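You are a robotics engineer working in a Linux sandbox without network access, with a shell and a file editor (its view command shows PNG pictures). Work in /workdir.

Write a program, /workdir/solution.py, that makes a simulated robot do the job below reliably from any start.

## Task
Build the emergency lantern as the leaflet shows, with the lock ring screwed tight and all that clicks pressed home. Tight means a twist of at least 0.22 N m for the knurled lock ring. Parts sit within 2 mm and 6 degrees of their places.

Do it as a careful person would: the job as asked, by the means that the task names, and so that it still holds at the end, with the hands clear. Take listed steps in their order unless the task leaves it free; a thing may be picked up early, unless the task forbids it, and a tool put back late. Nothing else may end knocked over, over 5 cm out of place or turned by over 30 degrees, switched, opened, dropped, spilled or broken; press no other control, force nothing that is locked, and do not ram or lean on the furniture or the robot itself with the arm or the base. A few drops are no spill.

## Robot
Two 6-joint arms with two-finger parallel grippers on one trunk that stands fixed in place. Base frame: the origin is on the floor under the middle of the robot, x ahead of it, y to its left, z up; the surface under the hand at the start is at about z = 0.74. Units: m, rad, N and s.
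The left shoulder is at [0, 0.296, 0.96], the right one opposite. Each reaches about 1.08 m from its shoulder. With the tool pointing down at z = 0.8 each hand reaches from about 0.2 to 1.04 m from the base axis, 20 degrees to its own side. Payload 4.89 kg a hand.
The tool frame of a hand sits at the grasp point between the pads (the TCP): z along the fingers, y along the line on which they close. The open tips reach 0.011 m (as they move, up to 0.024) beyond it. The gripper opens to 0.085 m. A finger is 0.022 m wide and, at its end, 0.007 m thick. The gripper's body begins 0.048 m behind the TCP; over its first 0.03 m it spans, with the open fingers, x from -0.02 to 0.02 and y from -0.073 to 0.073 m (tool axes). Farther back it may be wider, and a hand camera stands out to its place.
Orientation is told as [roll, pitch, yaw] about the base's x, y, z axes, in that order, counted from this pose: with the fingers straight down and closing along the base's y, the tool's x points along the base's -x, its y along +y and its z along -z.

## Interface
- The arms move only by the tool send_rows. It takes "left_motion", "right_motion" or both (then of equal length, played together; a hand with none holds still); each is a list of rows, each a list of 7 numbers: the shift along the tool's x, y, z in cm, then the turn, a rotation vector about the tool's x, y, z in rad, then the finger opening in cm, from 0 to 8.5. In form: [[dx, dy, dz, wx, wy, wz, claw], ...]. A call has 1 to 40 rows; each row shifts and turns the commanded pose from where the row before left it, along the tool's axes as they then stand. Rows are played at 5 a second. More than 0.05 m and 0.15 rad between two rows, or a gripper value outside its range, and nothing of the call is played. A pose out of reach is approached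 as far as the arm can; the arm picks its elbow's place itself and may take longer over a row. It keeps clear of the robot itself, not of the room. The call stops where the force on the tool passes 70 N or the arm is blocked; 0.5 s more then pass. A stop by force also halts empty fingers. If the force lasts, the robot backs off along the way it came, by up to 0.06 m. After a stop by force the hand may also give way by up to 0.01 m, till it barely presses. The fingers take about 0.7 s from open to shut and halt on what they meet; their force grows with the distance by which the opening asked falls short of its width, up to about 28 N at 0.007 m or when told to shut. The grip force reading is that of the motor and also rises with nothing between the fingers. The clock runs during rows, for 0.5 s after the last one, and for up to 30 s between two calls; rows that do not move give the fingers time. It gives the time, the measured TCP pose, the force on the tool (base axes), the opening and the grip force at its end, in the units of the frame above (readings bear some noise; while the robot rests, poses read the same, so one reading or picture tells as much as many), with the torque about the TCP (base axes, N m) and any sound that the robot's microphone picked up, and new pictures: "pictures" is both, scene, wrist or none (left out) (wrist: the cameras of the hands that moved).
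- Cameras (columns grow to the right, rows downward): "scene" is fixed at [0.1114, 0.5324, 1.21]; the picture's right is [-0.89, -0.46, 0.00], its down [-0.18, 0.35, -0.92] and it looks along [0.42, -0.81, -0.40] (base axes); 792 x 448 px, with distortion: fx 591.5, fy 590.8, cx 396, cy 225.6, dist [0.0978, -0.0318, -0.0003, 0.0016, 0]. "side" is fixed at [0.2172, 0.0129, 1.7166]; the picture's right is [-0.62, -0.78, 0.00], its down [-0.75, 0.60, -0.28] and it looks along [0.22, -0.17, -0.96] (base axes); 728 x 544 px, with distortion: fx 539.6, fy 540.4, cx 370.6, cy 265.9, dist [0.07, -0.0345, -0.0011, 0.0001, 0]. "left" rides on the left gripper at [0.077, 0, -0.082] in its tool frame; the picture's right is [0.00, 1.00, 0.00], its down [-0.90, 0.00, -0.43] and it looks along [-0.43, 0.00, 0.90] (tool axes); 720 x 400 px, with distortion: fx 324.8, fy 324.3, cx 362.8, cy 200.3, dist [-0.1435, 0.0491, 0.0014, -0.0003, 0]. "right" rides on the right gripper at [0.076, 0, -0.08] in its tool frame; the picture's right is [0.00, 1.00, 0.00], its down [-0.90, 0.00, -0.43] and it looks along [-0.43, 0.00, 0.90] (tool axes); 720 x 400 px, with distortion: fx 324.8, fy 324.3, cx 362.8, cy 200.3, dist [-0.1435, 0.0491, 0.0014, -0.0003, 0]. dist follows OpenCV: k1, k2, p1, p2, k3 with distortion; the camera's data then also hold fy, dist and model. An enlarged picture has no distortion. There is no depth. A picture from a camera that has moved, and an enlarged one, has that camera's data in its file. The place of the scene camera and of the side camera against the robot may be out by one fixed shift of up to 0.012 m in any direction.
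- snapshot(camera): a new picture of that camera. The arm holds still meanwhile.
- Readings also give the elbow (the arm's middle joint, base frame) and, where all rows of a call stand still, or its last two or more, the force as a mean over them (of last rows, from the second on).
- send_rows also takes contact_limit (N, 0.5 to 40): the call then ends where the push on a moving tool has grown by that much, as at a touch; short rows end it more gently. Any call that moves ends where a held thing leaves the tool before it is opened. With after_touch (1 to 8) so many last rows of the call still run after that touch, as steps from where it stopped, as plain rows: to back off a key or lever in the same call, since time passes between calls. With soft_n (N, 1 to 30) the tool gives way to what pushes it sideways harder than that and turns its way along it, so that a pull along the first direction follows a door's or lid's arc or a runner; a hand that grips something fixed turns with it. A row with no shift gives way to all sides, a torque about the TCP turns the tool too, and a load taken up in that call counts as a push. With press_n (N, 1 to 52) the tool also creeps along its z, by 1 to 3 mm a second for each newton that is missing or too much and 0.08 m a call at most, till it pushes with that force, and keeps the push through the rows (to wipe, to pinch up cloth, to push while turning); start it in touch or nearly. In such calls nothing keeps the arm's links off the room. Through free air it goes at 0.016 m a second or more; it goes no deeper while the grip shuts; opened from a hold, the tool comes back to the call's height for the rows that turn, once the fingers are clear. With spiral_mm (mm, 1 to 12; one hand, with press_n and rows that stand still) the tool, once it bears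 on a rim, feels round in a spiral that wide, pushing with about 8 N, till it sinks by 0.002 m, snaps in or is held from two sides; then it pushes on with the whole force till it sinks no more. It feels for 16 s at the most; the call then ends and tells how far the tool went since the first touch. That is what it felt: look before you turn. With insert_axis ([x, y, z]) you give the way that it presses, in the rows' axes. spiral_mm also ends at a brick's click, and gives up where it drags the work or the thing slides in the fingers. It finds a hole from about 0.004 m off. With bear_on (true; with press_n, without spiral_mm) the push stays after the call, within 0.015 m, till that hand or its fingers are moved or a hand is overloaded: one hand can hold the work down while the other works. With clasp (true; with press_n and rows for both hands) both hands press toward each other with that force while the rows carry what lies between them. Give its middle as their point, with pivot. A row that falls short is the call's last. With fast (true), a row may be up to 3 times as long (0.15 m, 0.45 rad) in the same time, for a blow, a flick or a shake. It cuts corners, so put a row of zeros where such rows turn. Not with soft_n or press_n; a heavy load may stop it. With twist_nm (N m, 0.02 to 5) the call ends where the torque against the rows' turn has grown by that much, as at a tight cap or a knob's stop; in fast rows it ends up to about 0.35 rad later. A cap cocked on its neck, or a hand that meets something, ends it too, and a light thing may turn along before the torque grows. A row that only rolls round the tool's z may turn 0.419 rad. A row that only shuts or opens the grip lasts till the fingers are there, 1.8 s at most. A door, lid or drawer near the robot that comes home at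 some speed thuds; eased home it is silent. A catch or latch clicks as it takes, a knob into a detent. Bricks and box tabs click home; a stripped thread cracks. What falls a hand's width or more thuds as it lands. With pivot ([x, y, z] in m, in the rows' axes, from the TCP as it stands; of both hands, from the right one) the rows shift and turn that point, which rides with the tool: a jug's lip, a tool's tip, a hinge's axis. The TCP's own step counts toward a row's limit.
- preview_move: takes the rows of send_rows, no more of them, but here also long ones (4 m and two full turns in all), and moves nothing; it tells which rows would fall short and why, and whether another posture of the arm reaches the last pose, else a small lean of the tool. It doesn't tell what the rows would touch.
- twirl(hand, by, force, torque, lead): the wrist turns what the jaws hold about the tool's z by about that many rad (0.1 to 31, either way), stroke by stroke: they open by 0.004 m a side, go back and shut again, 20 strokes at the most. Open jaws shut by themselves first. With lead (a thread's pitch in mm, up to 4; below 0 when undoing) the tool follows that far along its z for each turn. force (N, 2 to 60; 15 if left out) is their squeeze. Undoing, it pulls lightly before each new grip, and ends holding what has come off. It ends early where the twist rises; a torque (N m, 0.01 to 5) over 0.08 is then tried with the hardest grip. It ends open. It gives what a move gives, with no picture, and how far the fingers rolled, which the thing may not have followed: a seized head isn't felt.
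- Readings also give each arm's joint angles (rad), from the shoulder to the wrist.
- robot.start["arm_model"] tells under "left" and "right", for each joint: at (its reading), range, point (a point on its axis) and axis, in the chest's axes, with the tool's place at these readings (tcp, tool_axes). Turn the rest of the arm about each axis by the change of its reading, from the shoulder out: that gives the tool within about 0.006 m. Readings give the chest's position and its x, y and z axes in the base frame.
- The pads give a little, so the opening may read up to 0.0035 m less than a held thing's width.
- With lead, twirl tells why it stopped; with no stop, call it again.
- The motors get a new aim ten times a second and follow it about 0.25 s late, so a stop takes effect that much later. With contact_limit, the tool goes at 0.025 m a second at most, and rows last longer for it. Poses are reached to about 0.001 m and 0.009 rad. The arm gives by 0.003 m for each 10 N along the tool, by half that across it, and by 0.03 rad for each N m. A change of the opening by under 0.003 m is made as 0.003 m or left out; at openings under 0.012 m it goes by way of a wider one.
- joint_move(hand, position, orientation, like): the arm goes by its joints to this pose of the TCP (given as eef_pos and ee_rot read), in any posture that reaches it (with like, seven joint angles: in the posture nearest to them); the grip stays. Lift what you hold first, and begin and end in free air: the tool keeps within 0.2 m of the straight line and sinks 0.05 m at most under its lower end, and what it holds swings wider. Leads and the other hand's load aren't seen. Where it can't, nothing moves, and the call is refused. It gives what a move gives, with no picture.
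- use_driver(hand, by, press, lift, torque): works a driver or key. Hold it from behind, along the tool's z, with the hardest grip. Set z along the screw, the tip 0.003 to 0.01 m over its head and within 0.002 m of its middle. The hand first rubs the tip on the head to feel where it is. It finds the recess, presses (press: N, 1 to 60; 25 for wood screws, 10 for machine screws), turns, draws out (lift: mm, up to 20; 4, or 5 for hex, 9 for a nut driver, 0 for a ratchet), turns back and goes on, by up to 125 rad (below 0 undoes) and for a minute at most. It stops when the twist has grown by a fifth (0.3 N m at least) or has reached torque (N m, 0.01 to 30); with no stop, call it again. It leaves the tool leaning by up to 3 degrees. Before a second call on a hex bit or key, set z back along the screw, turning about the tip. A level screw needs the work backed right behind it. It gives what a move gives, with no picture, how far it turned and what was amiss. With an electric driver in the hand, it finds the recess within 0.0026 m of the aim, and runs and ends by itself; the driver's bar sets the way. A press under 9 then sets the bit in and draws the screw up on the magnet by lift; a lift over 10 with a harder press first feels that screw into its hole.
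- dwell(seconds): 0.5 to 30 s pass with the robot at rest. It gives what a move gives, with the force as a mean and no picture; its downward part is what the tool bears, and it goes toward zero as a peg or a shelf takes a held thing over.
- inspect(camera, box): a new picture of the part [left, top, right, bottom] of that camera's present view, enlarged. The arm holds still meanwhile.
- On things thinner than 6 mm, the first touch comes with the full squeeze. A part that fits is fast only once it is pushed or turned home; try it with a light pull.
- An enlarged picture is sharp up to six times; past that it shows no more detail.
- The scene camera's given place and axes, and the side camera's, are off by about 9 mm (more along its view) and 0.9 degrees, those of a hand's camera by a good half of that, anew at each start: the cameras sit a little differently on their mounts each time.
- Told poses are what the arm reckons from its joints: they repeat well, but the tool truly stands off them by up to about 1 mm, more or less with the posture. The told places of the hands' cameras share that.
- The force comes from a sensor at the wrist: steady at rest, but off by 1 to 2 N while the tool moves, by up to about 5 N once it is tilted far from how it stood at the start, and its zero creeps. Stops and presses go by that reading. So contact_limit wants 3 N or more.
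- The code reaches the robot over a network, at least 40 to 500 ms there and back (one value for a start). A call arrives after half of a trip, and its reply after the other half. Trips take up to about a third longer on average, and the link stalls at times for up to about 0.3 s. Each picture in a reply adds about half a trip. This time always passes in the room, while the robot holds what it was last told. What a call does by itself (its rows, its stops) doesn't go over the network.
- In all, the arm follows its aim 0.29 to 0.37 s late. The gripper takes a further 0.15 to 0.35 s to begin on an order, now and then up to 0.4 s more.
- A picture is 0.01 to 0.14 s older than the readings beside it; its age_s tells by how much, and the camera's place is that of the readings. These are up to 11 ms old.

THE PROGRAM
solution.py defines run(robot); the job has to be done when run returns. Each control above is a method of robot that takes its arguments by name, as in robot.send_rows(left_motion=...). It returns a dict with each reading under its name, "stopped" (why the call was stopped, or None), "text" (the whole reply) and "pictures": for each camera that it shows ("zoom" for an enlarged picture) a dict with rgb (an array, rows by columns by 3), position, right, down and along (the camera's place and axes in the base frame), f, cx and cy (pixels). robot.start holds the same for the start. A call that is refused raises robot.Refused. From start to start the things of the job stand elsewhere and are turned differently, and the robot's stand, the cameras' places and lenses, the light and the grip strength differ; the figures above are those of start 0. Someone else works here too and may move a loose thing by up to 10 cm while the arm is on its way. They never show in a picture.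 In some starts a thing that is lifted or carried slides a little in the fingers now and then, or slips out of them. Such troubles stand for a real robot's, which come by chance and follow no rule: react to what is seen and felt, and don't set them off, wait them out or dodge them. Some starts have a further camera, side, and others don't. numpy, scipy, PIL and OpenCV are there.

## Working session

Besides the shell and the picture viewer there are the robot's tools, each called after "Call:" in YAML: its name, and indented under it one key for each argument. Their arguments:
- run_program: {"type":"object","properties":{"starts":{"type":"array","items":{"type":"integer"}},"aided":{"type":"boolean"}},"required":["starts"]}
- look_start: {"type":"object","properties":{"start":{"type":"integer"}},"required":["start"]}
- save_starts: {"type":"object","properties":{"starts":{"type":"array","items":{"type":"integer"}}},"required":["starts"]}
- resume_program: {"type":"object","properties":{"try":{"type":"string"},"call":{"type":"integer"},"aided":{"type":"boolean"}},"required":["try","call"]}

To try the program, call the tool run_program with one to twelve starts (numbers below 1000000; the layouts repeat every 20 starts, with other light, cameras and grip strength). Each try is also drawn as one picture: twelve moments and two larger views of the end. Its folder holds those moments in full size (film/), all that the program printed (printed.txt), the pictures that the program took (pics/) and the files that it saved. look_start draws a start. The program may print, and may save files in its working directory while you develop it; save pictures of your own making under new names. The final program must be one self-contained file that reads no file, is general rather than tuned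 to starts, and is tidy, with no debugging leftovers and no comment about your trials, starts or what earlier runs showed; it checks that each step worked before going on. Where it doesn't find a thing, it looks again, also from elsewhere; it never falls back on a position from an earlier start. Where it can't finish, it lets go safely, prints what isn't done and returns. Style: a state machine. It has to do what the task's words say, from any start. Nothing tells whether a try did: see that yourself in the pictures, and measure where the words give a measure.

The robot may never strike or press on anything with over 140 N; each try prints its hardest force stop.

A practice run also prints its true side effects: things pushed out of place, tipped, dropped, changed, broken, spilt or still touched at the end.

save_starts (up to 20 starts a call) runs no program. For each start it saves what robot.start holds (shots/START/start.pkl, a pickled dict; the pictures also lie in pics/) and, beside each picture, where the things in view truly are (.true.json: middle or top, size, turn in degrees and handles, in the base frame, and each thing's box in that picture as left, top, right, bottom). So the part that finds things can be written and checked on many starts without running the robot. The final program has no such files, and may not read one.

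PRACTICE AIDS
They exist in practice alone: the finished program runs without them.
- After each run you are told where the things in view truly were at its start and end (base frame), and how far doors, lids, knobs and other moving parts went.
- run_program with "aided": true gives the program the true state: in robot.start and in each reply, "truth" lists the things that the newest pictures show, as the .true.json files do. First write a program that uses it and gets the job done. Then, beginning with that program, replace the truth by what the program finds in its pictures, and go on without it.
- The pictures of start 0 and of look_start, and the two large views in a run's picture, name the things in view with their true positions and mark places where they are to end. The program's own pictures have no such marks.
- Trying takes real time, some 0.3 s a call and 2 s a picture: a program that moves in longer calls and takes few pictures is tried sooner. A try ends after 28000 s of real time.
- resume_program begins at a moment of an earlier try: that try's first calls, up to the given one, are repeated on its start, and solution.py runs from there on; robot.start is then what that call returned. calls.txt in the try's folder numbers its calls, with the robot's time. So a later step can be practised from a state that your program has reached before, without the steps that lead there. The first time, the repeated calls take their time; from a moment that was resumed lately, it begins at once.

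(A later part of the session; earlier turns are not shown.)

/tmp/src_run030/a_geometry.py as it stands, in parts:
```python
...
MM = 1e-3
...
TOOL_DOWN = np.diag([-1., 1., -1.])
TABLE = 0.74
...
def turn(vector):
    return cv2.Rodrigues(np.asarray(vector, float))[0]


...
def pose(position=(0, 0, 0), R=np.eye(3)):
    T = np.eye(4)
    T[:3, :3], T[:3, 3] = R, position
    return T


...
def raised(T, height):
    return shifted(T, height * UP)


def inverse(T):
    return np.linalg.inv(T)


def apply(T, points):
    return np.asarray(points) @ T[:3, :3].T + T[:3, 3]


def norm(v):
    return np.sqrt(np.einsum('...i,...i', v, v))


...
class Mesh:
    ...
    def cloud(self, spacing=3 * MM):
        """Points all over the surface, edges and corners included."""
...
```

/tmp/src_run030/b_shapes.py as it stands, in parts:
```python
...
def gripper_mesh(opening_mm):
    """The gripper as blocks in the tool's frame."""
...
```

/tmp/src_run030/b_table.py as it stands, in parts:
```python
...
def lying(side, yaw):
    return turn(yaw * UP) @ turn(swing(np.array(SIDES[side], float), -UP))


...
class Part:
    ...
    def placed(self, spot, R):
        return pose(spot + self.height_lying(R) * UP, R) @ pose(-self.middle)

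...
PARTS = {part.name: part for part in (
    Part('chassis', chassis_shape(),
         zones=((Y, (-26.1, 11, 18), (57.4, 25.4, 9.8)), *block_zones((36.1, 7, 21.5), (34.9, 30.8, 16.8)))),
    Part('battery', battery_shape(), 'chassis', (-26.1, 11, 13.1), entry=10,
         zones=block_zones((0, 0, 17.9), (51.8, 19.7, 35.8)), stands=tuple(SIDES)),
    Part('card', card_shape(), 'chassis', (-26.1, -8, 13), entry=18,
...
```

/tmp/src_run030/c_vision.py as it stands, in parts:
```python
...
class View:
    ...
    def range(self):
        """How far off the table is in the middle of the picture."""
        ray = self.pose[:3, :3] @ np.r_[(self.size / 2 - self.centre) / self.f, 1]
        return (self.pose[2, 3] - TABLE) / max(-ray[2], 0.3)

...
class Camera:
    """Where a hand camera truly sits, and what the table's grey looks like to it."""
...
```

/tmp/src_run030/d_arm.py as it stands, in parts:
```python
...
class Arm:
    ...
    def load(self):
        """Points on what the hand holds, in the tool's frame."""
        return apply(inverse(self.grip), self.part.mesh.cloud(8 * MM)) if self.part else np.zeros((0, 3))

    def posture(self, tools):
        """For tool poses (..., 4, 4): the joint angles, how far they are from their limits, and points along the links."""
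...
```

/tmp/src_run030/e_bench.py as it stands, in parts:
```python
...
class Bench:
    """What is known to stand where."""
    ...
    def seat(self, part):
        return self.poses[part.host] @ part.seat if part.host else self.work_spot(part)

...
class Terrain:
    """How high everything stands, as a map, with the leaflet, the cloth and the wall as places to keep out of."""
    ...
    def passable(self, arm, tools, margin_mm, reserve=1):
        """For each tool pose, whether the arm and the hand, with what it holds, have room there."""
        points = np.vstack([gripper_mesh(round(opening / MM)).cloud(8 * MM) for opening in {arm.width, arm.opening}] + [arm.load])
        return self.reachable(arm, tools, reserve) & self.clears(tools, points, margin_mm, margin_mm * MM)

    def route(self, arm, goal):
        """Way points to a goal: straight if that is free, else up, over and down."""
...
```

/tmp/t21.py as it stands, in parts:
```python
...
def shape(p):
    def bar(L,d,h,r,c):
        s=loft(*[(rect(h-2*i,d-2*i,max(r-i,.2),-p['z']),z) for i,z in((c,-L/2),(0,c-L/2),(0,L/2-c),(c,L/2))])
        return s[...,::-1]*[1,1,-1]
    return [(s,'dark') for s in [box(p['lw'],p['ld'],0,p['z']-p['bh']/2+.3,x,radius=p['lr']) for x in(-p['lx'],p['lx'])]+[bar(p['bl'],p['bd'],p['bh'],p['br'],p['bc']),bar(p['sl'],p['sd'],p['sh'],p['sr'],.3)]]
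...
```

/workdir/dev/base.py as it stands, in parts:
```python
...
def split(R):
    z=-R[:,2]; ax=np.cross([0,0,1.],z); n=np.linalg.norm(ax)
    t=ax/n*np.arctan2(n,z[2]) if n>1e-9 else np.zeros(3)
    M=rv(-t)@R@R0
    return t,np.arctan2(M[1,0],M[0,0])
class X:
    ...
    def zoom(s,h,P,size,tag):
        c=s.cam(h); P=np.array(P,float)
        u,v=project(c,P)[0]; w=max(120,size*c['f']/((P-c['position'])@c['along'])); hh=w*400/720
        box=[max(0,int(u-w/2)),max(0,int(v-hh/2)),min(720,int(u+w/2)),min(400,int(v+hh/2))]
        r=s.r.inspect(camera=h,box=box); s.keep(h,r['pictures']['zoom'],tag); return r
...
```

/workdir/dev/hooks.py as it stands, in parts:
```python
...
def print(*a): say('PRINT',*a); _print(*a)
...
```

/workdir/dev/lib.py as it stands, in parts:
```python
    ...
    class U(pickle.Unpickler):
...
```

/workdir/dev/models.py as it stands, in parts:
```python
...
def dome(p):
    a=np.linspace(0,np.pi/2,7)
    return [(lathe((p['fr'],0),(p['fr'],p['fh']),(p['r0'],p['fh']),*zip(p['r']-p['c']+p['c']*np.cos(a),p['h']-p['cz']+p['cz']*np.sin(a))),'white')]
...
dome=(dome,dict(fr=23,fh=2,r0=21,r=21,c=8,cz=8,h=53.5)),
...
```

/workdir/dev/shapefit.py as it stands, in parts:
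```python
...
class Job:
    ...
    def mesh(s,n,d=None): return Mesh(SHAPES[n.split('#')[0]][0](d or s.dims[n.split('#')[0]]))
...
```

Call:
run_program:
  starts: [320,321,322,323,324,325,326,327,328,329]
  aided: false

```text
start 320: the program ran to its end; ended at 1756 s after 765 calls; force stops 0; side effects: none; picture: runs/031_start320/film.png
truly, at the start (base frame, m): lantern chassis middle [0.57, -0.201, 0.755], turned -88.0 degrees; blue battery block middle [0.595, 0.147, 0.763], turned -125.0 degrees; red driver card middle [0.513, -0.017, 0.767], turned -93.0 degrees; rocker switch panel middle [0.421, 0.076, 0.762], turned 109.0 degrees; charging jack panel middle [0.552, -0.002, 0.762], turned 76.0 degrees; finned diode block middle [0.387, -0.311, 0.759], turned 83.0 degrees; lamp reflector middle [0.459, -0.339, 0.755], turned 170.0 degrees; white diffuser dome middle [0.416, -0.402, 0.773], turned 16.0 degrees; lantern relay middle [0.42, -0.076, 0.758], turned 83.0 degrees; slotted lantern shell middle [0.628, 0.07, 0.775], turned 178.0 degrees; lantern deck middle [0.56, -0.407, 0.762], turned -90.0 degrees; knurled lock ring middle [0.505, -0.533, 0.751], turned 135.0 degrees; orange dimmer knob middle [0.398, -0.54, 0.747], turned 25.0 degrees; yellow lantern fuse middle [0.584, -0.515, 0.75], turned -76.0 degrees; lantern handle middle [0.625, -0.407, 0.794], turned -90.0 degrees; lantern body parts board middle [0.528, 0.028, 0.75], turned -93.0 degrees
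truly, at the end (base frame, m): lantern chassis middle [0.446, -0.18, 0.755], turned 0.0 degrees; blue battery block middle [0.42, -0.169, 0.771], turned 0.0 degrees; red driver card middle [0.42, -0.191, 0.774], turned 0.0 degrees; rocker switch panel middle [0.416, -0.207, 0.79], turned 0.0 degrees; charging jack panel middle [0.476, -0.206, 0.79], turned 0.0 degrees; finned diode block middle [0.446, -0.18, 0.827], turned 147.0 degrees; lamp reflector middle [0.446, -0.179, 0.841], turned 172.0 degrees; white diffuser dome middle [0.445, -0.18, 0.848], turned 49.0 degrees; lantern relay middle [0.482, -0.173, 0.773], turned 0.0 degrees; slotted lantern shell middle [0.446, -0.18, 0.777], turned 0.0 degrees; lantern deck middle [0.446, -0.18, 0.817], turned 0.0 degrees; knurled lock ring middle [0.446, -0.18, 0.821], turned -154.0 degrees; orange dimmer knob middle [0.488, -0.18, 0.824], turned -58.0 degrees; yellow lantern fuse middle [0.403, -0.18, 0.832], turned 180.0 degrees; lantern handle middle [0.446, -0.18, 0.863], turned 0.0 degrees; lantern lamp parts board middle [0.505, -0.407, 0.75], turned -90.0 degrees
insert: the card is not where it was
pick: the shell is not where it was
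pick: the diode is not where it was
The lantern is built.

start 321: the program ran to its end; ended at 1588 s after 645 calls; force stops 0; side effects: none; picture: runs/031_start321/film.png
truly, at the start (base frame, m): lantern chassis middle [0.609, -0.173, 0.755], turned 168.0 degrees; blue battery block middle [0.689, 0.165, 0.764], turned -122.0 degrees; red driver card middle [0.59, 0.032, 0.767], turned -94.0 degrees; rocker switch panel middle [0.56, 0.098, 0.762], turned -135.0 degrees; charging jack panel middle [0.576, 0.152, 0.762], turned -79.0 degrees; finned diode block middle [0.481, -0.293, 0.759], turned -135.0 degrees; lamp reflector middle [0.553, -0.287, 0.755], turned 41.0 degrees; white diffuser dome middle [0.57, -0.349, 0.773], turned -90.0 degrees; lantern relay middle [0.459, 0.027, 0.756], turned -28.0 degrees; slotted lantern shell middle [0.695, 0.047, 0.775], turned 140.0 degrees; lantern deck middle [0.66, -0.357, 0.762], turned -90.0 degrees; knurled lock ring middle [0.623, -0.479, 0.751], turned 70.0 degrees; orange dimmer knob middle [0.554, -0.408, 0.753], turned 179.0 degrees; yellow lantern fuse middle [0.548, -0.518, 0.744], turned 130.0 degrees; lantern handle middle [0.725, -0.357, 0.794], turned -90.0 degrees; lantern body parts board middle [0.606, 0.076, 0.75], turned -94.0 degrees
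truly, at the end (base frame, m): lantern chassis middle [0.536, -0.13, 0.755], turned -1.0 degrees; blue battery block middle [0.51, -0.119, 0.771], turned -1.0 degrees; red driver card middle [0.51, -0.141, 0.774], turned -1.0 degrees; rocker switch panel middle [0.505, -0.157, 0.79], turned -1.0 degrees; charging jack panel middle [0.565, -0.157, 0.79], turned -1.0 degrees; finned diode block middle [0.536, -0.131, 0.827], turned -115.0 degrees; lamp reflector middle [0.536, -0.131, 0.841], turned 105.0 degrees; white diffuser dome middle [0.536, -0.13, 0.848], turned -75.0 degrees; lantern relay middle [0.572, -0.124, 0.773], turned -1.0 degrees; slotted lantern shell middle [0.536, -0.13, 0.777], turned -1.0 degrees; lantern deck middle [0.536, -0.13, 0.817], turned -1.0 degrees; knurled lock ring middle [0.536, -0.13, 0.821], turned 158.0 degrees; orange dimmer knob middle [0.578, -0.131, 0.824], turned -93.0 degrees; yellow lantern fuse middle [0.493, -0.129, 0.832], turned 179.0 degrees; lantern handle middle [0.536, -0.13, 0.863], turned -1.0 degrees
The lantern is built.

start 322: the program ran to its end; ended at 1782 s after 672 calls; force stops 0; side effects: none; picture: runs/031_start322/film.png
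truly, at the start (base frame, m): lantern chassis middle [0.719, -0.234, 0.755], turned -35.0 degrees; blue battery block middle [0.628, 0.044, 0.764], turned 162.0 degrees; red driver card middle [0.649, -0.061, 0.767], turned -90.0 degrees; rocker switch panel middle [0.568, 0.049, 0.762], turned -90.0 degrees; charging jack panel middle [0.609, -0.01, 0.762], turned 65.0 degrees; finned diode block middle [0.529, -0.353, 0.759], turned -147.0 degrees; lamp reflector middle [0.784, -0.34, 0.754], turned 122.0 degrees; white diffuser dome middle [0.739, -0.571, 0.773], turned -12.0 degrees; lantern relay middle [0.528, -0.014, 0.758], turned 109.0 degrees; slotted lantern shell middle [0.742, -0.048, 0.775], turned -13.0 degrees; lantern deck middle [0.71, -0.457, 0.762], turned -90.0 degrees; knurled lock ring middle [0.638, -0.408, 0.752], turned 0.0 degrees; orange dimmer knob middle [0.647, -0.497, 0.753], turned -58.0 degrees; yellow lantern fuse middle [0.563, -0.581, 0.749], turned -90.0 degrees; lantern handle middle [0.775, -0.457, 0.794], turned -90.0 degrees; lantern body parts board middle [0.662, -0.016, 0.75], turned -90.0 degrees
truly, at the end (base frame, m): lantern chassis middle [0.587, -0.227, 0.755], turned 1.0 degrees; blue battery block middle [0.561, -0.217, 0.771], turned 1.0 degrees; red driver card middle [0.562, -0.238, 0.774], turned 1.0 degrees; rocker switch panel middle [0.558, -0.254, 0.79], turned 1.0 degrees; charging jack panel middle [0.618, -0.253, 0.79], turned 1.0 degrees; finned diode block middle [0.588, -0.228, 0.827], turned -142.0 degrees; lamp reflector middle [0.588, -0.228, 0.841], turned 74.0 degrees; white diffuser dome middle [0.588, -0.228, 0.848], turned -67.0 degrees; lantern relay middle [0.623, -0.219, 0.773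], turned 1.0 degrees; slotted lantern shell middle [0.587, -0.227, 0.777], turned 1.0 degrees; lantern deck middle [0.587, -0.227, 0.817], turned 1.0 degrees; knurled lock ring middle [0.587, -0.227, 0.821], turned 5.0 degrees; orange dimmer knob middle [0.629, -0.227, 0.824], turned -55.0 degrees; yellow lantern fuse middle [0.544, -0.227, 0.832], turned -179.0 degrees; lantern handle middle [0.587, -0.227, 0.863], turned 1.0 degrees
pick: the deck is not where it was
The lantern is built.

start 323: the program ran to its end; ended at 1948 s after 846 calls; force stops 0; side effects: none; picture: runs/031_start323/film.png
truly, at the start (base frame, m): lantern chassis middle [0.546, -0.246, 0.755], turned -95.0 degrees; blue battery block middle [0.445, -0.02, 0.764], turned -96.0 degrees; red driver card middle [0.492, -0.068, 0.767], turned -90.0 degrees; rocker switch panel middle [0.434, 0.078, 0.762], turned 108.0 degrees; charging jack panel middle [0.547, -0.057, 0.762], turned 170.0 degrees; finned diode block middle [0.363, -0.38, 0.757], turned -90.0 degrees; lamp reflector middle [0.47, -0.377, 0.755], turned -90.0 degrees; white diffuser dome middle [0.483, -0.447, 0.773], turned -176.0 degrees; lantern relay middle [0.367, -0.142, 0.757], turned -70.0 degrees; slotted lantern shell middle [0.617, -0.08, 0.775], turned -83.0 degrees; lantern deck middle [0.56, -0.457, 0.762], turned -90.0 degrees; knurled lock ring middle [0.516, -0.595, 0.75], turned 169.0 degrees; orange dimmer knob middle [0.44, -0.52, 0.753], turned 85.0 degrees; yellow lantern fuse middle [0.427, -0.449, 0.75], turned -158.0 degrees; lantern handle middle [0.625, -0.457, 0.794], turned -90.0 degrees; lantern body parts board middle [0.505, -0.023, 0.75], turned -90.0 degrees
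truly, at the end (base frame, m): lantern chassis middle [0.432, -0.23, 0.755], turned 2.0 degrees; blue battery block middle [0.406, -0.221, 0.771], turned 2.0 degrees; red driver card middle [0.406, -0.242, 0.774], turned 2.0 degrees; rocker switch panel middle [0.403, -0.259, 0.79], turned 2.0 degrees; charging jack panel middle [0.463, -0.255, 0.79], turned 2.0 degrees; finned diode block middle [0.432, -0.23, 0.827], turned -74.0 degrees; lamp reflector middle [0.432, -0.231, 0.841], turned -45.0 degrees; white diffuser dome middle [0.432, -0.231, 0.848], turned -141.0 degrees; lantern relay middle [0.468, -0.222, 0.773], turned 2.0 degrees; slotted lantern shell middle [0.432, -0.23, 0.777], turned 2.0 degrees; lantern deck middle [0.432, -0.23, 0.817], turned 2.0 degrees; knurled lock ring middle [0.432, -0.23, 0.821], turned -99.0 degrees; orange dimmer knob middle [0.474, -0.229, 0.824], turned 100.0 degrees; yellow lantern fuse middle [0.389, -0.232, 0.832], turned -178.0 degrees; lantern handle middle [0.432, -0.23, 0.863], turned 2.0 degrees; lantern lamp parts board middle [0.505, -0.457, 0.75], turned -90.0 degrees
pick: there is no free way for the arm
find: there is no free way for the arm
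find: there is no free way for the arm
find: there is no free way for the arm
find: there is no free way for the arm
find: there is no free way for the arm
insert: the fuse does not go into its seat
insert: the fuse does not go into its seat
insert: the fuse does not go into its seat
insert: the fuse does not go into its seat
insert: the fuse does not go into its seat
The lantern is built.

start 324: the program ran to its end; ended at 1768 s after 722 calls; force stops 0; side effects: none; picture: runs/031_start324/film.png
truly, at the start (base frame, m): lantern chassis middle [0.654, -0.235, 0.755], turned 13.0 degrees; blue battery block middle [0.698, 0.087, 0.764], turned 146.0 degrees; red driver card middle [0.59, -0.06, 0.767], turned -91.0 degrees; rocker switch panel middle [0.509, 0.05, 0.762], turned -91.0 degrees; charging jack panel middle [0.634, 0.09, 0.762], turned -113.0 degrees; finned diode block middle [0.46, -0.533, 0.756], turned 13.0 degrees; lamp reflector middle [0.57, -0.377, 0.755], turned -90.0 degrees; white diffuser dome middle [0.511, -0.454, 0.773], turned 15.0 degrees; lantern relay middle [0.478, -0.133, 0.758], turned -4.0 degrees; slotted lantern shell middle [0.696, -0.064, 0.775], turned 32.0 degrees; lantern deck middle [0.66, -0.457, 0.762], turned -90.0 degrees; knurled lock ring middle [0.584, -0.56, 0.752], turned -95.0 degrees; orange dimmer knob middle [0.723, -0.567, 0.753], turned 105.0 degrees; yellow lantern fuse middle [0.489, -0.581, 0.746], turned -74.0 degrees; lantern handle middle [0.725, -0.457, 0.794], turned -90.0 degrees; lantern body parts board middle [0.603, -0.016, 0.75], turned -91.0 degrees
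truly, at the end (base frame, m): lantern chassis middle [0.533, -0.226, 0.755], turned 2.0 degrees; blue battery block middle [0.507, -0.217, 0.771], turned 1.0 degrees; red driver card middle [0.507, -0.238, 0.774], turned 2.0 degrees; rocker switch panel middle [0.503, -0.254, 0.79], turned 2.0 degrees; charging jack panel middle [0.564, -0.251, 0.79], turned 2.0 degrees; finned diode block middle [0.533, -0.227, 0.827], turned 34.0 degrees; lamp reflector middle [0.533, -0.227, 0.841], turned -71.0 degrees; white diffuser dome middle [0.533, -0.227, 0.848], turned 40.0 degrees; lantern relay middle [0.569, -0.218, 0.773], turned 2.0 degrees; slotted lantern shell middle [0.533, -0.226, 0.777], turned 2.0 degrees; lantern deck middle [0.533, -0.226, 0.817], turned 1.0 degrees; knurled lock ring middle [0.533, -0.226, 0.821], turned -75.0 degrees; orange dimmer knob middle [0.575, -0.226, 0.824], turned 20.0 degrees; yellow lantern fuse middle [0.49, -0.227, 0.832], turned -179.0 degrees; lantern handle middle [0.533, -0.226, 0.863], turned 1.0 degrees
pick: the card is not where it was
pick: the deck is not where it was
The lantern is built.

start 325: the program ran to its end; ended at 1069 s after 465 calls; force stops 0; side effects: none; picture: runs/031_start325/film.png
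truly, at the start (base frame, m): lantern chassis middle [0.498, -0.139, 0.755], turned -45.0 degrees; blue battery block middle [0.495, 0.132, 0.764], turned -90.0 degrees; red driver card middle [0.492, 0.032, 0.767], turned -90.0 degrees; rocker switch panel middle [0.411, 0.142, 0.762], turned -90.0 degrees; charging jack panel middle [0.422, 0.039, 0.762], turned 31.0 degrees; finned diode block middle [0.382, -0.236, 0.757], turned -5.0 degrees; lamp reflector middle [0.44, -0.275, 0.755], turned 101.0 degrees; white diffuser dome middle [0.597, -0.48, 0.772], turned -65.0 degrees; lantern relay middle [0.612, -0.046, 0.757], turned -25.0 degrees; slotted lantern shell middle [0.605, 0.078, 0.775], turned -7.0 degrees; lantern deck middle [0.56, -0.357, 0.762], turned -90.0 degrees; knurled lock ring middle [0.466, -0.384, 0.752], turned -69.0 degrees; orange dimmer knob middle [0.397, -0.357, 0.753], turned -90.0 degrees; yellow lantern fuse middle [0.527, -0.478, 0.746], turned -86.0 degrees; lantern handle middle [0.625, -0.357, 0.794], turned -90.0 degrees; lantern body parts board middle [0.505, 0.077, 0.75], turned -90.0 degrees
truly, at the end (base frame, m): lantern chassis middle [0.434, -0.129, 0.755], turned 0.0 degrees; blue battery block middle [0.408, -0.118, 0.771], turned 0.0 degrees; red driver card middle [0.408, -0.14, 0.774], turned 0.0 degrees; rocker switch panel middle [0.403, -0.156, 0.79], turned 0.0 degrees; charging jack panel middle [0.463, -0.155, 0.79], turned 0.0 degrees; finned diode block middle [0.434, -0.129, 0.827], turned 27.0 degrees; lamp reflector middle [0.434, -0.129, 0.841], turned 116.0 degrees; white diffuser dome middle [0.597, -0.479, 0.772], turned -65.0 degrees; lantern relay middle [0.47, -0.122, 0.773], turned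 0.0 degrees; slotted lantern shell middle [0.434, -0.129, 0.777], turned 0.0 degrees; lantern deck middle [0.434, -0.129, 0.817], turned 0.0 degrees; knurled lock ring middle [0.466, -0.384, 0.752], turned -69.0 degrees; orange dimmer knob middle [0.397, -0.357, 0.753], turned -90.0 degrees; yellow lantern fuse middle [0.527, -0.478, 0.746], turned -86.0 degrees; lantern handle middle [0.625, -0.357, 0.794], turned -90.0 degrees; lantern lamp parts board middle [0.505, -0.357, 0.75], turned -90.0 degrees
insert: the deck is not where it was
insert: the deck is not where it was
insert: there is no free way for the arm
insert: there is no free way for the arm
set_down: there is no free way for the arm
set_down: there is no free way for the arm
set_down: there is no free way for the arm
set_down: there is no free way for the arm
set_down: there is no free way for the arm
set_down: there is no free way for the arm
set_down: there is no free way for the arm
finish: there is no free way for the arm
Not fitted: dome, ring, fuse, knob, handle

start 326: the program ran to its end; ended at 1475 s after 663 calls; force stops 0; side effects: none; picture: runs/031_start326/film.png
truly, at the start (base frame, m): lantern chassis middle [0.738, -0.155, 0.755], turned -23.0 degrees; blue battery block middle [0.695, 0.132, 0.764], turned -90.0 degrees; red driver card middle [0.692, 0.032, 0.767], turned -90.0 degrees; rocker switch panel middle [0.644, 0.164, 0.762], turned 115.0 degrees; charging jack panel middle [0.611, 0.072, 0.762], turned -90.0 degrees; finned diode block middle [0.561, -0.254, 0.756], turned -28.0 degrees; lamp reflector middle [0.812, -0.248, 0.755], turned 77.0 degrees; white diffuser dome middle [0.67, -0.349, 0.773], turned -90.0 degrees; lantern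 relay middle [0.696, 0.207, 0.754], turned -7.0 degrees; slotted lantern shell middle [0.785, 0.124, 0.775], turned -76.0 degrees; lantern deck middle [0.76, -0.357, 0.762], turned -90.0 degrees; knurled lock ring middle [0.739, -0.494, 0.75], turned -176.0 degrees; orange dimmer knob middle [0.627, -0.481, 0.747], turned 55.0 degrees; yellow lantern fuse middle [0.683, -0.443, 0.75], turned -145.0 degrees; lantern handle middle [0.825, -0.357, 0.794], turned -90.0 degrees; lantern lamp parts board middle [0.705, -0.357, 0.75], turned -90.0 degrees
truly, at the end (base frame, m): lantern chassis middle [0.636, -0.13, 0.755], turned 0.0 degrees; blue battery block middle [0.61, -0.119, 0.771], turned 0.0 degrees; red driver card middle [0.61, -0.141, 0.774], turned 0.0 degrees; rocker switch panel middle [0.606, -0.157, 0.79], turned 0.0 degrees; charging jack panel middle [0.666, -0.156, 0.79], turned 0.0 degrees; finned diode block middle [0.636, -0.13, 0.827], turned -8.0 degrees; lamp reflector middle [0.636, -0.13, 0.841], turned 120.0 degrees; white diffuser dome middle [0.636, -0.13, 0.848], turned -65.0 degrees; lantern relay middle [0.672, -0.124, 0.773], turned 0.0 degrees; slotted lantern shell middle [0.636, -0.13, 0.777], turned 0.0 degrees; lantern deck middle [0.636, -0.13, 0.817], turned 0.0 degrees; knurled lock ring middle [0.636, -0.13, 0.821], turned -83.0 degrees; orange dimmer knob middle [0.678, -0.13, 0.824], turned -38.0 degrees; yellow lantern fuse middle [0.593, -0.13, 0.832], turned 180.0 degrees; lantern handle middle [0.636, -0.13, 0.863], turned 0.0 degrees
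insert: the rocker is not where it was
The lantern is built.

start 327: the program ran to its end; ended at 1435 s after 658 calls; force stops 0; side effects: none; picture: runs/031_start327/film.png
truly, at the start (base frame, m): lantern chassis middle [0.761, -0.149, 0.755], turned -160.0 degrees; blue battery block middle [0.632, 0.037, 0.764], turned -173.0 degrees; red driver card middle [0.69, 0.033, 0.767], turned -90.0 degrees; rocker switch panel middle [0.606, 0.186, 0.762], turned -28.0 degrees; charging jack panel middle [0.707, 0.188, 0.762], turned -171.0 degrees; finned diode block middle [0.557, -0.292, 0.756], turned -12.0 degrees; lamp reflector middle [0.65, -0.248, 0.755], turned -110.0 degrees; white diffuser dome middle [0.653, -0.332, 0.773], turned 146.0 degrees; lantern relay middle [0.591, -0.024, 0.758], turned 26.0 degrees; slotted lantern shell middle [0.851, 0.119, 0.773], turned -94.0 degrees; lantern deck middle [0.76, -0.357, 0.762], turned -90.0 degrees; knurled lock ring middle [0.608, -0.479, 0.751], turned 34.0 degrees; orange dimmer knob middle [0.597, -0.357, 0.753], turned -90.0 degrees; yellow lantern fuse middle [0.729, -0.451, 0.75], turned 52.0 degrees; lantern handle middle [0.825, -0.357, 0.794], turned -90.0 degrees; lantern lamp parts board middle [0.705, -0.357, 0.75], turned -90.0 degrees
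truly, at the end (base frame, m): lantern chassis middle [0.634, -0.129, 0.755], turned 0.0 degrees; blue battery block middle [0.609, -0.118, 0.771], turned 0.0 degrees; red driver card middle [0.609, -0.14, 0.774], turned 0.0 degrees; rocker switch panel middle [0.604, -0.156, 0.79], turned 0.0 degrees; charging jack panel middle [0.664, -0.155, 0.79], turned 0.0 degrees; finned diode block middle [0.635, -0.129, 0.827], turned 4.0 degrees; lamp reflector middle [0.635, -0.13, 0.841], turned -63.0 degrees; white diffuser dome middle [0.635, -0.129, 0.848], turned 161.0 degrees; lantern relay middle [0.67, -0.122, 0.773], turned 0.0 degrees; slotted lantern shell middle [0.634, -0.129, 0.777], turned 0.0 degrees; lantern deck middle [0.634, -0.129, 0.817], turned 0.0 degrees; knurled lock ring middle [0.634, -0.129, 0.821], turned 113.0 degrees; orange dimmer knob middle [0.676, -0.129, 0.824], turned -76.0 degrees; yellow lantern fuse middle [0.591, -0.129, 0.832], turned 180.0 degrees; lantern handle middle [0.634, -0.129, 0.863], turned 0.0 degrees
The lantern is built.

start 328: the program ran to its end; ended at 1664 s after 771 calls; force stops 0; side effects: none; picture: runs/031_start328/film.png
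truly, at the start (base frame, m): lantern chassis middle [0.666, -0.144, 0.755], turned -85.0 degrees; blue battery block middle [0.648, 0.16, 0.764], turned 71.0 degrees; red driver card middle [0.642, 0.032, 0.767], turned -90.0 degrees; rocker switch panel middle [0.594, 0.126, 0.762], turned 15.0 degrees; charging jack panel middle [0.695, 0.18, 0.762], turned 56.0 degrees; finned diode block middle [0.531, -0.296, 0.759], turned -170.0 degrees; lamp reflector middle [0.62, -0.277, 0.755], turned -90.0 degrees; white diffuser dome middle [0.644, -0.338, 0.773], turned -90.0 degrees; lantern relay middle [0.512, -0.032, 0.756], turned -127.0 degrees; slotted lantern shell middle [0.729, 0.043, 0.775], turned 113.0 degrees; lantern deck middle [0.71, -0.357, 0.762], turned -90.0 degrees; knurled lock ring middle [0.641, -0.492, 0.75], turned -162.0 degrees; orange dimmer knob middle [0.609, -0.396, 0.753], turned 8.0 degrees; yellow lantern fuse middle [0.733, -0.464, 0.75], turned -67.0 degrees; lantern handle middle [0.775, -0.357, 0.794], turned -90.0 degrees; lantern body parts board middle [0.655, 0.077, 0.75], turned -90.0 degrees
truly, at the end (base frame, m): lantern chassis middle [0.584, -0.13, 0.755], turned 0.0 degrees; blue battery block middle [0.558, -0.119, 0.771], turned 0.0 degrees; red driver card middle [0.558, -0.141, 0.774], turned 0.0 degrees; rocker switch panel middle [0.554, -0.156, 0.79], turned 0.0 degrees; charging jack panel middle [0.614, -0.156, 0.79], turned 0.0 degrees; finned diode block middle [0.584, -0.13, 0.827], turned -156.0 degrees; lamp reflector middle [0.584, -0.129, 0.841], turned -35.0 degrees; white diffuser dome middle [0.584, -0.13, 0.848], turned -69.0 degrees; lantern relay middle [0.62, -0.123, 0.773], turned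 180.0 degrees; slotted lantern shell middle [0.584, -0.13, 0.777], turned 0.0 degrees; lantern deck middle [0.584, -0.13, 0.817], turned 0.0 degrees; knurled lock ring middle [0.584, -0.13, 0.821], turned -82.0 degrees; orange dimmer knob middle [0.626, -0.13, 0.824], turned 3.0 degrees; yellow lantern fuse middle [0.541, -0.129, 0.832], turned 180.0 degrees; lantern handle middle [0.584, -0.13, 0.863], turned 0.0 degrees
locate: the dome is not where it was
pick: the fuse is not where it was
The lantern is built.

start 329: the program ran to its end; ended at 1691 s after 707 calls; force stops 0; side effects: none; picture: runs/031_start329/film.png
truly, at the start (base frame, m): lantern chassis middle [0.66, -0.1, 0.755], turned -11.0 degrees; blue battery block middle [0.552, 0.197, 0.764], turned 164.0 degrees; red driver card middle [0.592, 0.056, 0.767], turned -84.0 degrees; rocker switch panel middle [0.547, 0.122, 0.762], turned -107.0 degrees; charging jack panel middle [0.508, 0.087, 0.762], turned -84.0 degrees; finned diode block middle [0.467, -0.246, 0.756], turned -99.0 degrees; lamp reflector middle [0.477, -0.462, 0.755], turned 90.0 degrees; white diffuser dome middle [0.571, -0.348, 0.773], turned -94.0 degrees; lantern relay middle [0.47, 0.027, 0.758], turned -24.0 degrees; slotted lantern shell middle [0.736, 0.033, 0.774], turned -82.0 degrees; lantern deck middle [0.66, -0.362, 0.762], turned -94.0 degrees; knurled lock ring middle [0.645, -0.473, 0.752], turned -9.0 degrees; orange dimmer knob middle [0.525, -0.3, 0.753], turned 50.0 degrees; yellow lantern fuse middle [0.593, -0.303, 0.75], turned -64.0 degrees; lantern handle middle [0.725, -0.367, 0.794], turned -94.0 degrees; lantern body parts board middle [0.6, 0.102, 0.75], turned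 -84.0 degrees
truly, at the end (base frame, m): lantern chassis middle [0.533, -0.119, 0.755], turned 1.0 degrees; blue battery block middle [0.506, -0.109, 0.771], turned 0.0 degrees; red driver card middle [0.507, -0.131, 0.774], turned 1.0 degrees; rocker switch panel middle [0.503, -0.146, 0.79], turned 1.0 degrees; charging jack panel middle [0.563, -0.145, 0.79], turned 1.0 degrees; finned diode block middle [0.532, -0.12, 0.827], turned -86.0 degrees; lamp reflector middle [0.532, -0.12, 0.841], turned 179.0 degrees; white diffuser dome middle [0.533, -0.12, 0.848], turned -74.0 degrees; lantern relay middle [0.568, -0.112, 0.773], turned 1.0 degrees; slotted lantern shell middle [0.533, -0.119, 0.777], turned 1.0 degrees; lantern deck middle [0.533, -0.119, 0.817], turned 1.0 degrees; knurled lock ring middle [0.533, -0.119, 0.821], turned 93.0 degrees; orange dimmer knob middle [0.575, -0.119, 0.824], turned 47.0 degrees; yellow lantern fuse middle [0.49, -0.119, 0.832], turned -179.0 degrees; lantern handle middle [0.533, -0.119, 0.863], turned 1.0 degrees
set_down: the chassis is not where it was
locate: the rocker is not where it was
The lantern is built.
```

```bash
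cd /workdir; sort -k2 -n /tmp/memwatch.txt | head -3; tail -50 runs/031_start325/calls.txt | awk '{printf "%s:%s:%s ", $1,$2,substr($4,1,4)}'; echo; ls runs/031_start325/pics | tail -30 | tr '\n' ' '; cat runs/031_start325/pics/$(ls runs/031_start325/pics | grep json | tail -1) | head -50 | tr -d ' \n'
```

```text
416:954.4:insp 417:956.1:send 418:958.7:send 419:961.2:send 420:961.5:insp 421:964.3:send 422:965.8:send 423:966.1:insp 424:970.3:send 425:970.6:insp 426:971.0:insp 427:973.9:send 428:975.6:send 429:975.8:insp 430:979.7:send 431:981.5:send 432:983.2:send 433:985.3:send 434:987.9:send 435:988.2:insp 436:988.6:insp 437:995.8:send 438:996.0:insp 439:996.4:insp 440:1006.6:send 441:1008.5:send 442:1008.8:insp 443:1011.4:send 444:1011.6:insp 445:1016.7:send 446:1017.0:insp 447:1022.9:send 448:1023.2:insp 449:1024.8:send 450:1028.3:send 451:1030.8:send 452:1031.1:insp 453:1033.9:send 454:1035.4:send 455:1035.7:insp 456:1039.1:send 457:1041.4:send 458:1043.4:send 459:1045.4:send 460:1047.5:send 461:1049.5:send 462:1060.3:send 463:1062.0:send 464:1064.3:send 465:1068.6:send 
466_zoom.json 466_zoom.png 469_zoom.json 469_zoom.png 471_zoom.json 471_zoom.png 472_zoom.json 472_zoom.png 475_zoom.json 475_zoom.png 482_zoom.json 482_zoom.png 483_zoom.json 483_zoom.png 485_zoom.json 485_zoom.png 486_zoom.json 486_zoom.png 489_zoom.json 489_zoom.png 491_zoom.json 491_zoom.png 493_zoom.json 493_zoom.png 495_zoom.json 495_zoom.png 499_zoom.json 499_zoom.png 503_zoom.json 503_zoom.png {"position":[0.5979,-0.5258,0.9227],"right":[-1.0,-0.0018,-0.0035],"down":[-0.0023,0.9855,0.1694],"along":[0.0032,0.1695,-0.9855],"f":602.9,"cx":343.3,"cy":122.5,"age_s":0.042}sort: cannot read: /tmp/memwatch.txt: No such file or directory
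```

View /workdir/runs/031_start325/film.png

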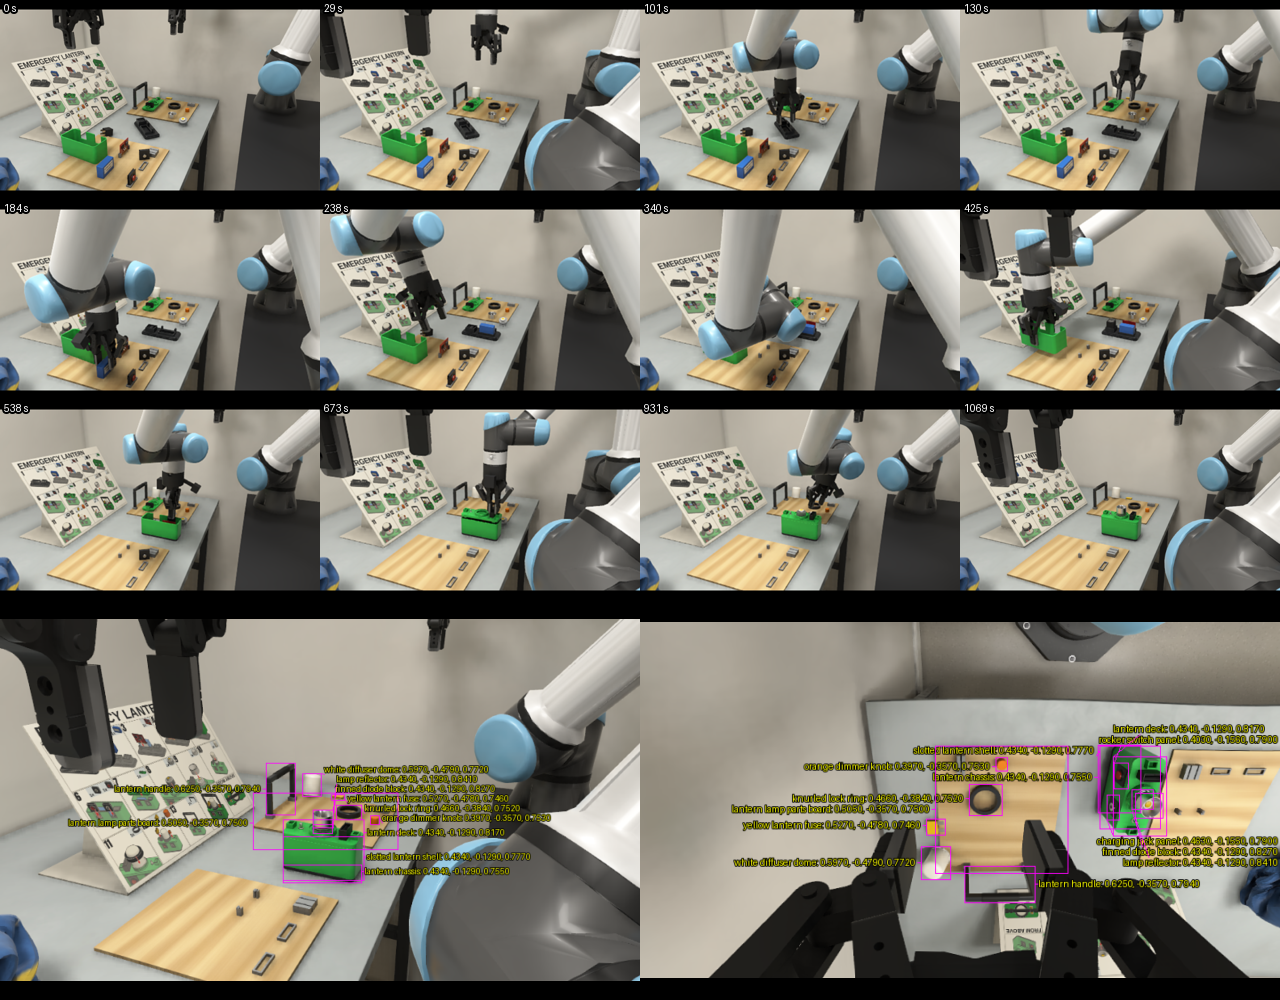

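```bash
cd /workdir && cat > /tmp/m1.py <<'EOF'
import sys,glob,json,cv2,numpy as np
d,lo,hi,out=sys.argv[1],int(sys.argv[2]),int(sys.argv[3]),sys.argv[4]; cols=int(sys.argv[5]) if len(sys.argv)>5 else 4; sc=float(sys.argv[6]) if len(sys.argv)>6 else .5
fs=sorted((int(f.split('/')[-1].split('_')[0]),f) for f in glob.glob(d+'/pics/*zoom.png')); fs=[(n,f) for n,f in fs if lo<=n<=hi]
ims=[]
for n,f in fs:
    j=json.load(open(f[:-3]+'json')); im=cv2.resize(cv2.imread(f)[::-1,::-1],None,fx=sc,fy=sc,interpolation=cv2.INTER_AREA)
    cv2.putText(im,f"{n} {np.round(j['position'],2)}",(3,14),0,0.42,(0,0,255),1); ims.append(im)
H=max(i.shape[0] for i in ims);W=max(i.shape[1] for i in ims); M=np.zeros((-(-len(ims)//cols)*H,cols*W,3),np.uint8)
for k,i in enumerate(ims): M[k//cols*H:k//cols*H+i.shape[0],k%cols*W:k%cols*W+i.shape[1]]=i
cv2.imwrite(out,M); print(len(ims))
EOF
python3 /tmp/m1.py runs/031_start325 440 510 /tmp/a.png; ls runs/031_start323/pics | grep zoom.png | sort -n | awk -F_ '{printf "%s ",$1}' | tail -c 700
```

```text
26
318 324 325 327 328 332 334 336 344 345 348 349 351 352 354 356 358 360 362 364 367 371 374 376 377 380 395 396 398 399 401 403 405 408 412 415 417 418 421 427 428 430 431 435 437 439 441 445 448 450 451 454 460 461 463 464 467 469 471 473 480 483 485 486 489 494 495 497 498 500 503 505 507 511 514 516 517 520 601 602 605 606 608 610 612 614 618 621 623 633 635 637 639 645 648 650 651 656 665 666 671 679 687 688 690 691 693 694 696 698 700 703 705 707 709 713 716 719 720 725 733 734 739 748 755 756 758 759 761 762 764 766 768 771 773 775 778 782 785 787 788 793 801 802 805 823 824 826 827 830 832 834 836 840 843 845 846 849 864 865 867 868 871 873 875 877 881 884 886 887 890 902 903 906 907 
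```

View /tmp/a.png

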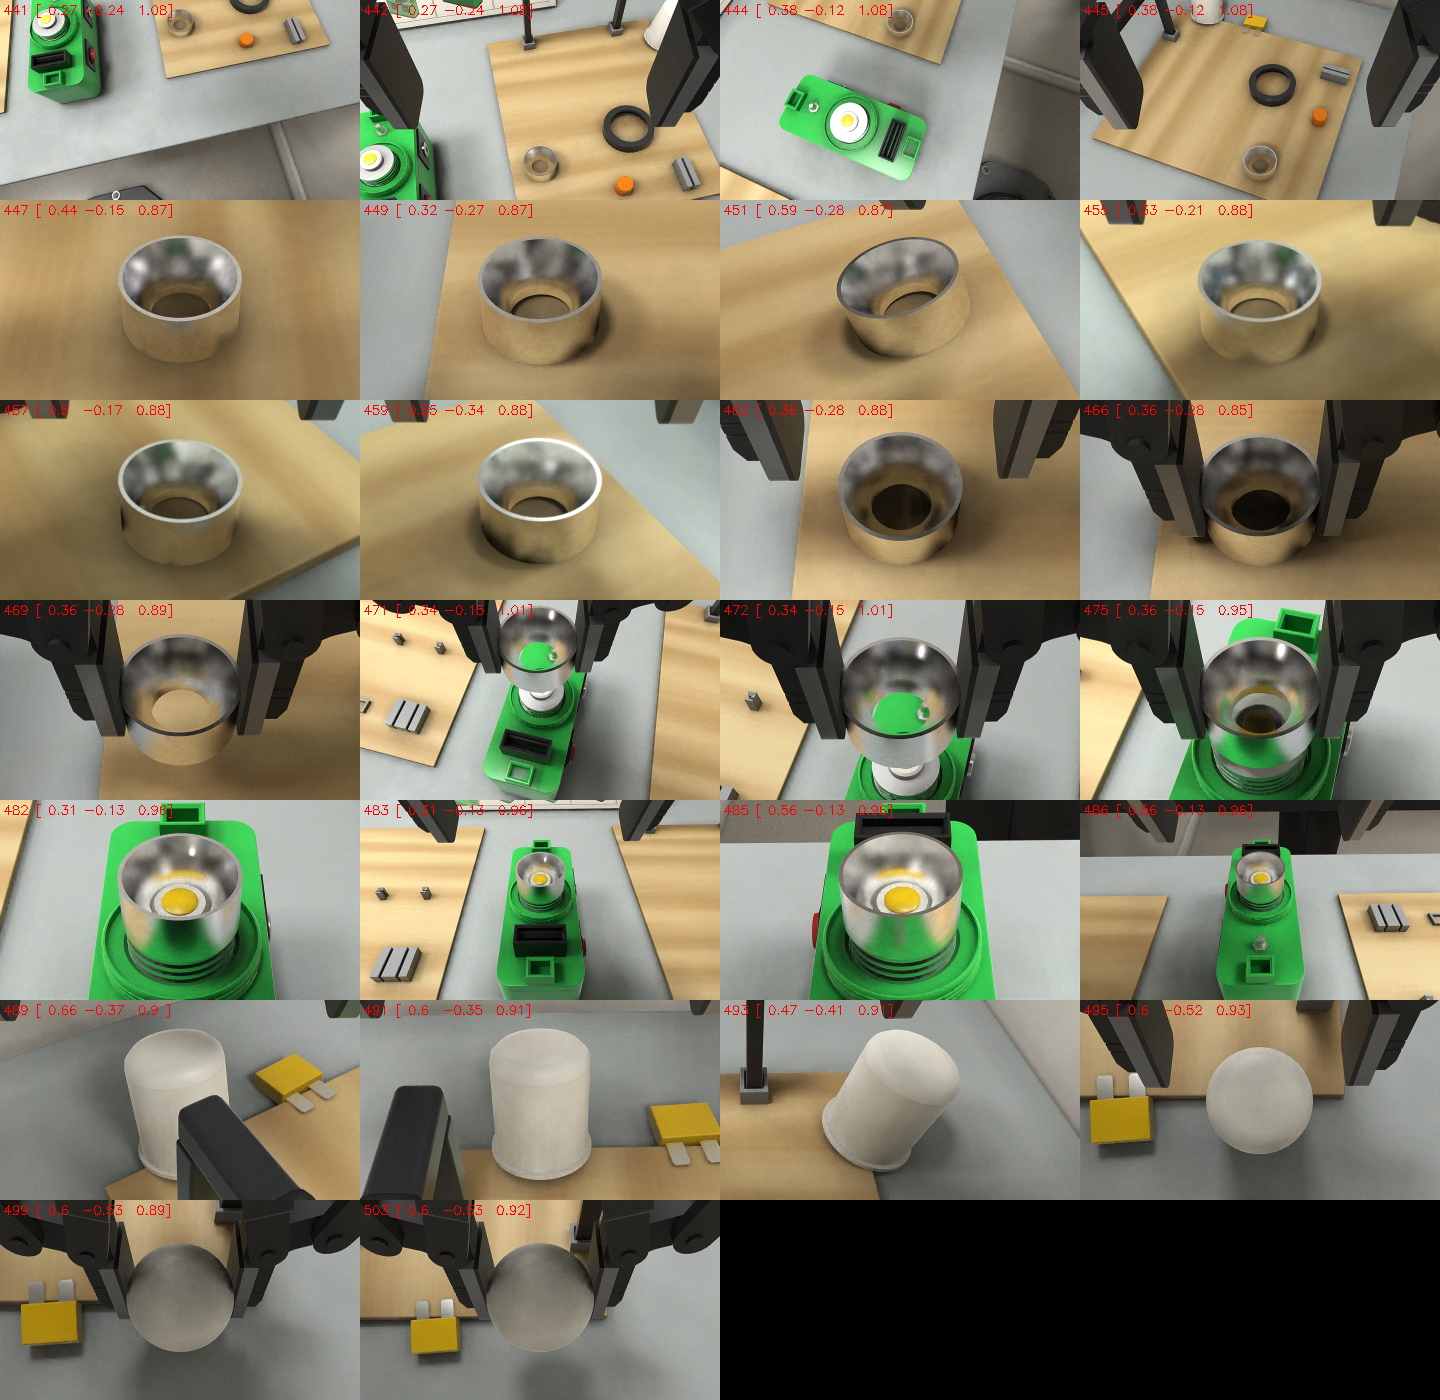

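```bash
cd /workdir && cat > /tmp/r325.py <<'EOF'
exec(open('/workdir/dev/lib.py').read())
import json
class L: pass
def setup():
    link=L(); link.robot=L(); link.robot.start=pickle.load(open('/workdir/shots/0/start.pkl','rb')); link.reply=dict(link.robot.start)
    return link,[Arm(link,n) for n in('right','left')]
def cam(f):
    j=json.load(open(f)); return pose(j['position'],np.column_stack([j['right'],j['down'],j['along']]))
def tool_of(f,mount): 
    T=cam(f)@inverse(mount); U,_,V=np.linalg.svd(T[:3,:3]); T[:3,:3]=U@V; return T
def set_tool(link,arm,T,w):
    link.reply[arm.name+'_eef_pos']=T[:3,3]; link.reply[arm.name+'_ee_rot']=Rotation.from_matrix(T[:3,:3]@TOOL_DOWN).as_euler('xyz'); link.reply[arm.name+'_width']=w; arm.aimed=arm.tool
def why(ter,arm,tools,m,reserve=0):
    ang,spare,links=arm.posture(tools); pts=np.vstack([gripper_mesh(round(o/MM)).cloud(8*MM) for o in {arm.width,arm.opening}]+[arm.load])
    oh=norm(np.minimum(links-arm.rest[:3,3]*[1,-1,1],[np.inf,np.inf,0])).min(-1)
    room=np.minimum((ter.room(links,40)-arm.THICKNESS).min(-1),ter.room(links[...,:3,:],70).min(-1)-.06)
    hand=np.array([ter.room(apply(T,pts),m).min()-m*MM for T in tools])
    return np.c_[spare-.04,room*1000,(links[...,1].min(-1)-ter.wall-.062)*1000,(oh-.14)*1000,hand*1000]
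if __name__=='__main__':
    link,(R,Lf)=setup(); mount=Camera().mount
    b=Bench(); b.boards=[pose([.505,-.357,TABLE]),pose([.505,.077,TABLE])]; b.leaflet=pose(b.gap+[.19,0,0])
    b.poses['chassis']=pose([.434,-.129,TABLE]); b.built=['chassis']
    for n in list(PARTS)[1:10]: b.poses[n]=b.seat(PARTS[n]); b.built.append(n)
    b.poses['handle']=pose([.625,-.357,.746],turn([0,0,-np.pi/2])); b.poses['ring']=pose([.466,-.384,.746]); b.poses['knob']=pose([.397,-.357,.746]); b.poses['fuse']=PARTS['fuse'].placed(np.array([.527,-.478,.742]),lying('left',0))
    T0=tool_of('runs/031_start325/pics/499_zoom.json',mount); T=tool_of('runs/031_start325/pics/503_zoom.json',mount)
    print(T.round(3)); dome=PARTS['dome']; Rd=turn([0.14,0,0]); D=pose([.597,-.479,.772],Rd)@pose(-dome.mesh.middle)
    set_tool(link,R,T,.042); R.opening=0; R.part=dome; R.grip=inverse(D)@T0
    ter=Terrain(b); print(R.posture(T)[0], R.limits.T)
    print(why(ter,R,np.array([raised(T,h) for h in np.arange(0,.3,.03)]),4))
    for k in range(0,24,3):
        g=raised(b.seat(dome)@dome.symmetries[k]@R.grip,.1)
        try: r=len(ter.route(R,g))
        except Trouble as e: r=e
        print(k,ter.passable(R,g[None],12),r)
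EOF
python3 /tmp/r325.py 2>&1 | cut -c1-160; python3 /tmp/m1.py runs/031_start323 494 735 /tmp/a.png 6 .36
```

```text
[[ 0.   -1.    0.    0.6 ]
 [-0.96 -0.   -0.27 -0.47]
 [ 0.27 -0.   -0.96  0.82]
 [ 0.    0.    0.    1.  ]]
[-0.23  0.41  2.04  2.51  1.84 -1.81] [[-2.97 -1.66  0.15 -1.15  0.3  -3.05]
 [ 2.97  1.95  2.86  4.76  2.84  3.05]]
[[  0.79 113.96   7.68 685.96  30.11]
 [  0.81 143.96   7.68 683.55  60.11]
 [  0.83 173.96   7.68 682.24  90.11]
 [  0.87 203.96   7.68 681.96 120.11]
 [  0.9  233.96   7.68 681.96 150.11]
 [  0.95 263.96   7.68 681.96 180.11]
 [  0.96 293.96   7.68 681.96 210.11]
 [  0.96 323.96   7.68 681.96 240.11]
 [  0.96 353.96   7.68 681.96 270.11]
 [  0.96 383.96   7.68 681.96 300.11]]
0 [ True] 3
3 [ True] 3
6 [ True] 3
9 [ True] 3
12 [ True] 3
15 [ True] 3
18 [ True] 3
21 [ True] 3
57
```

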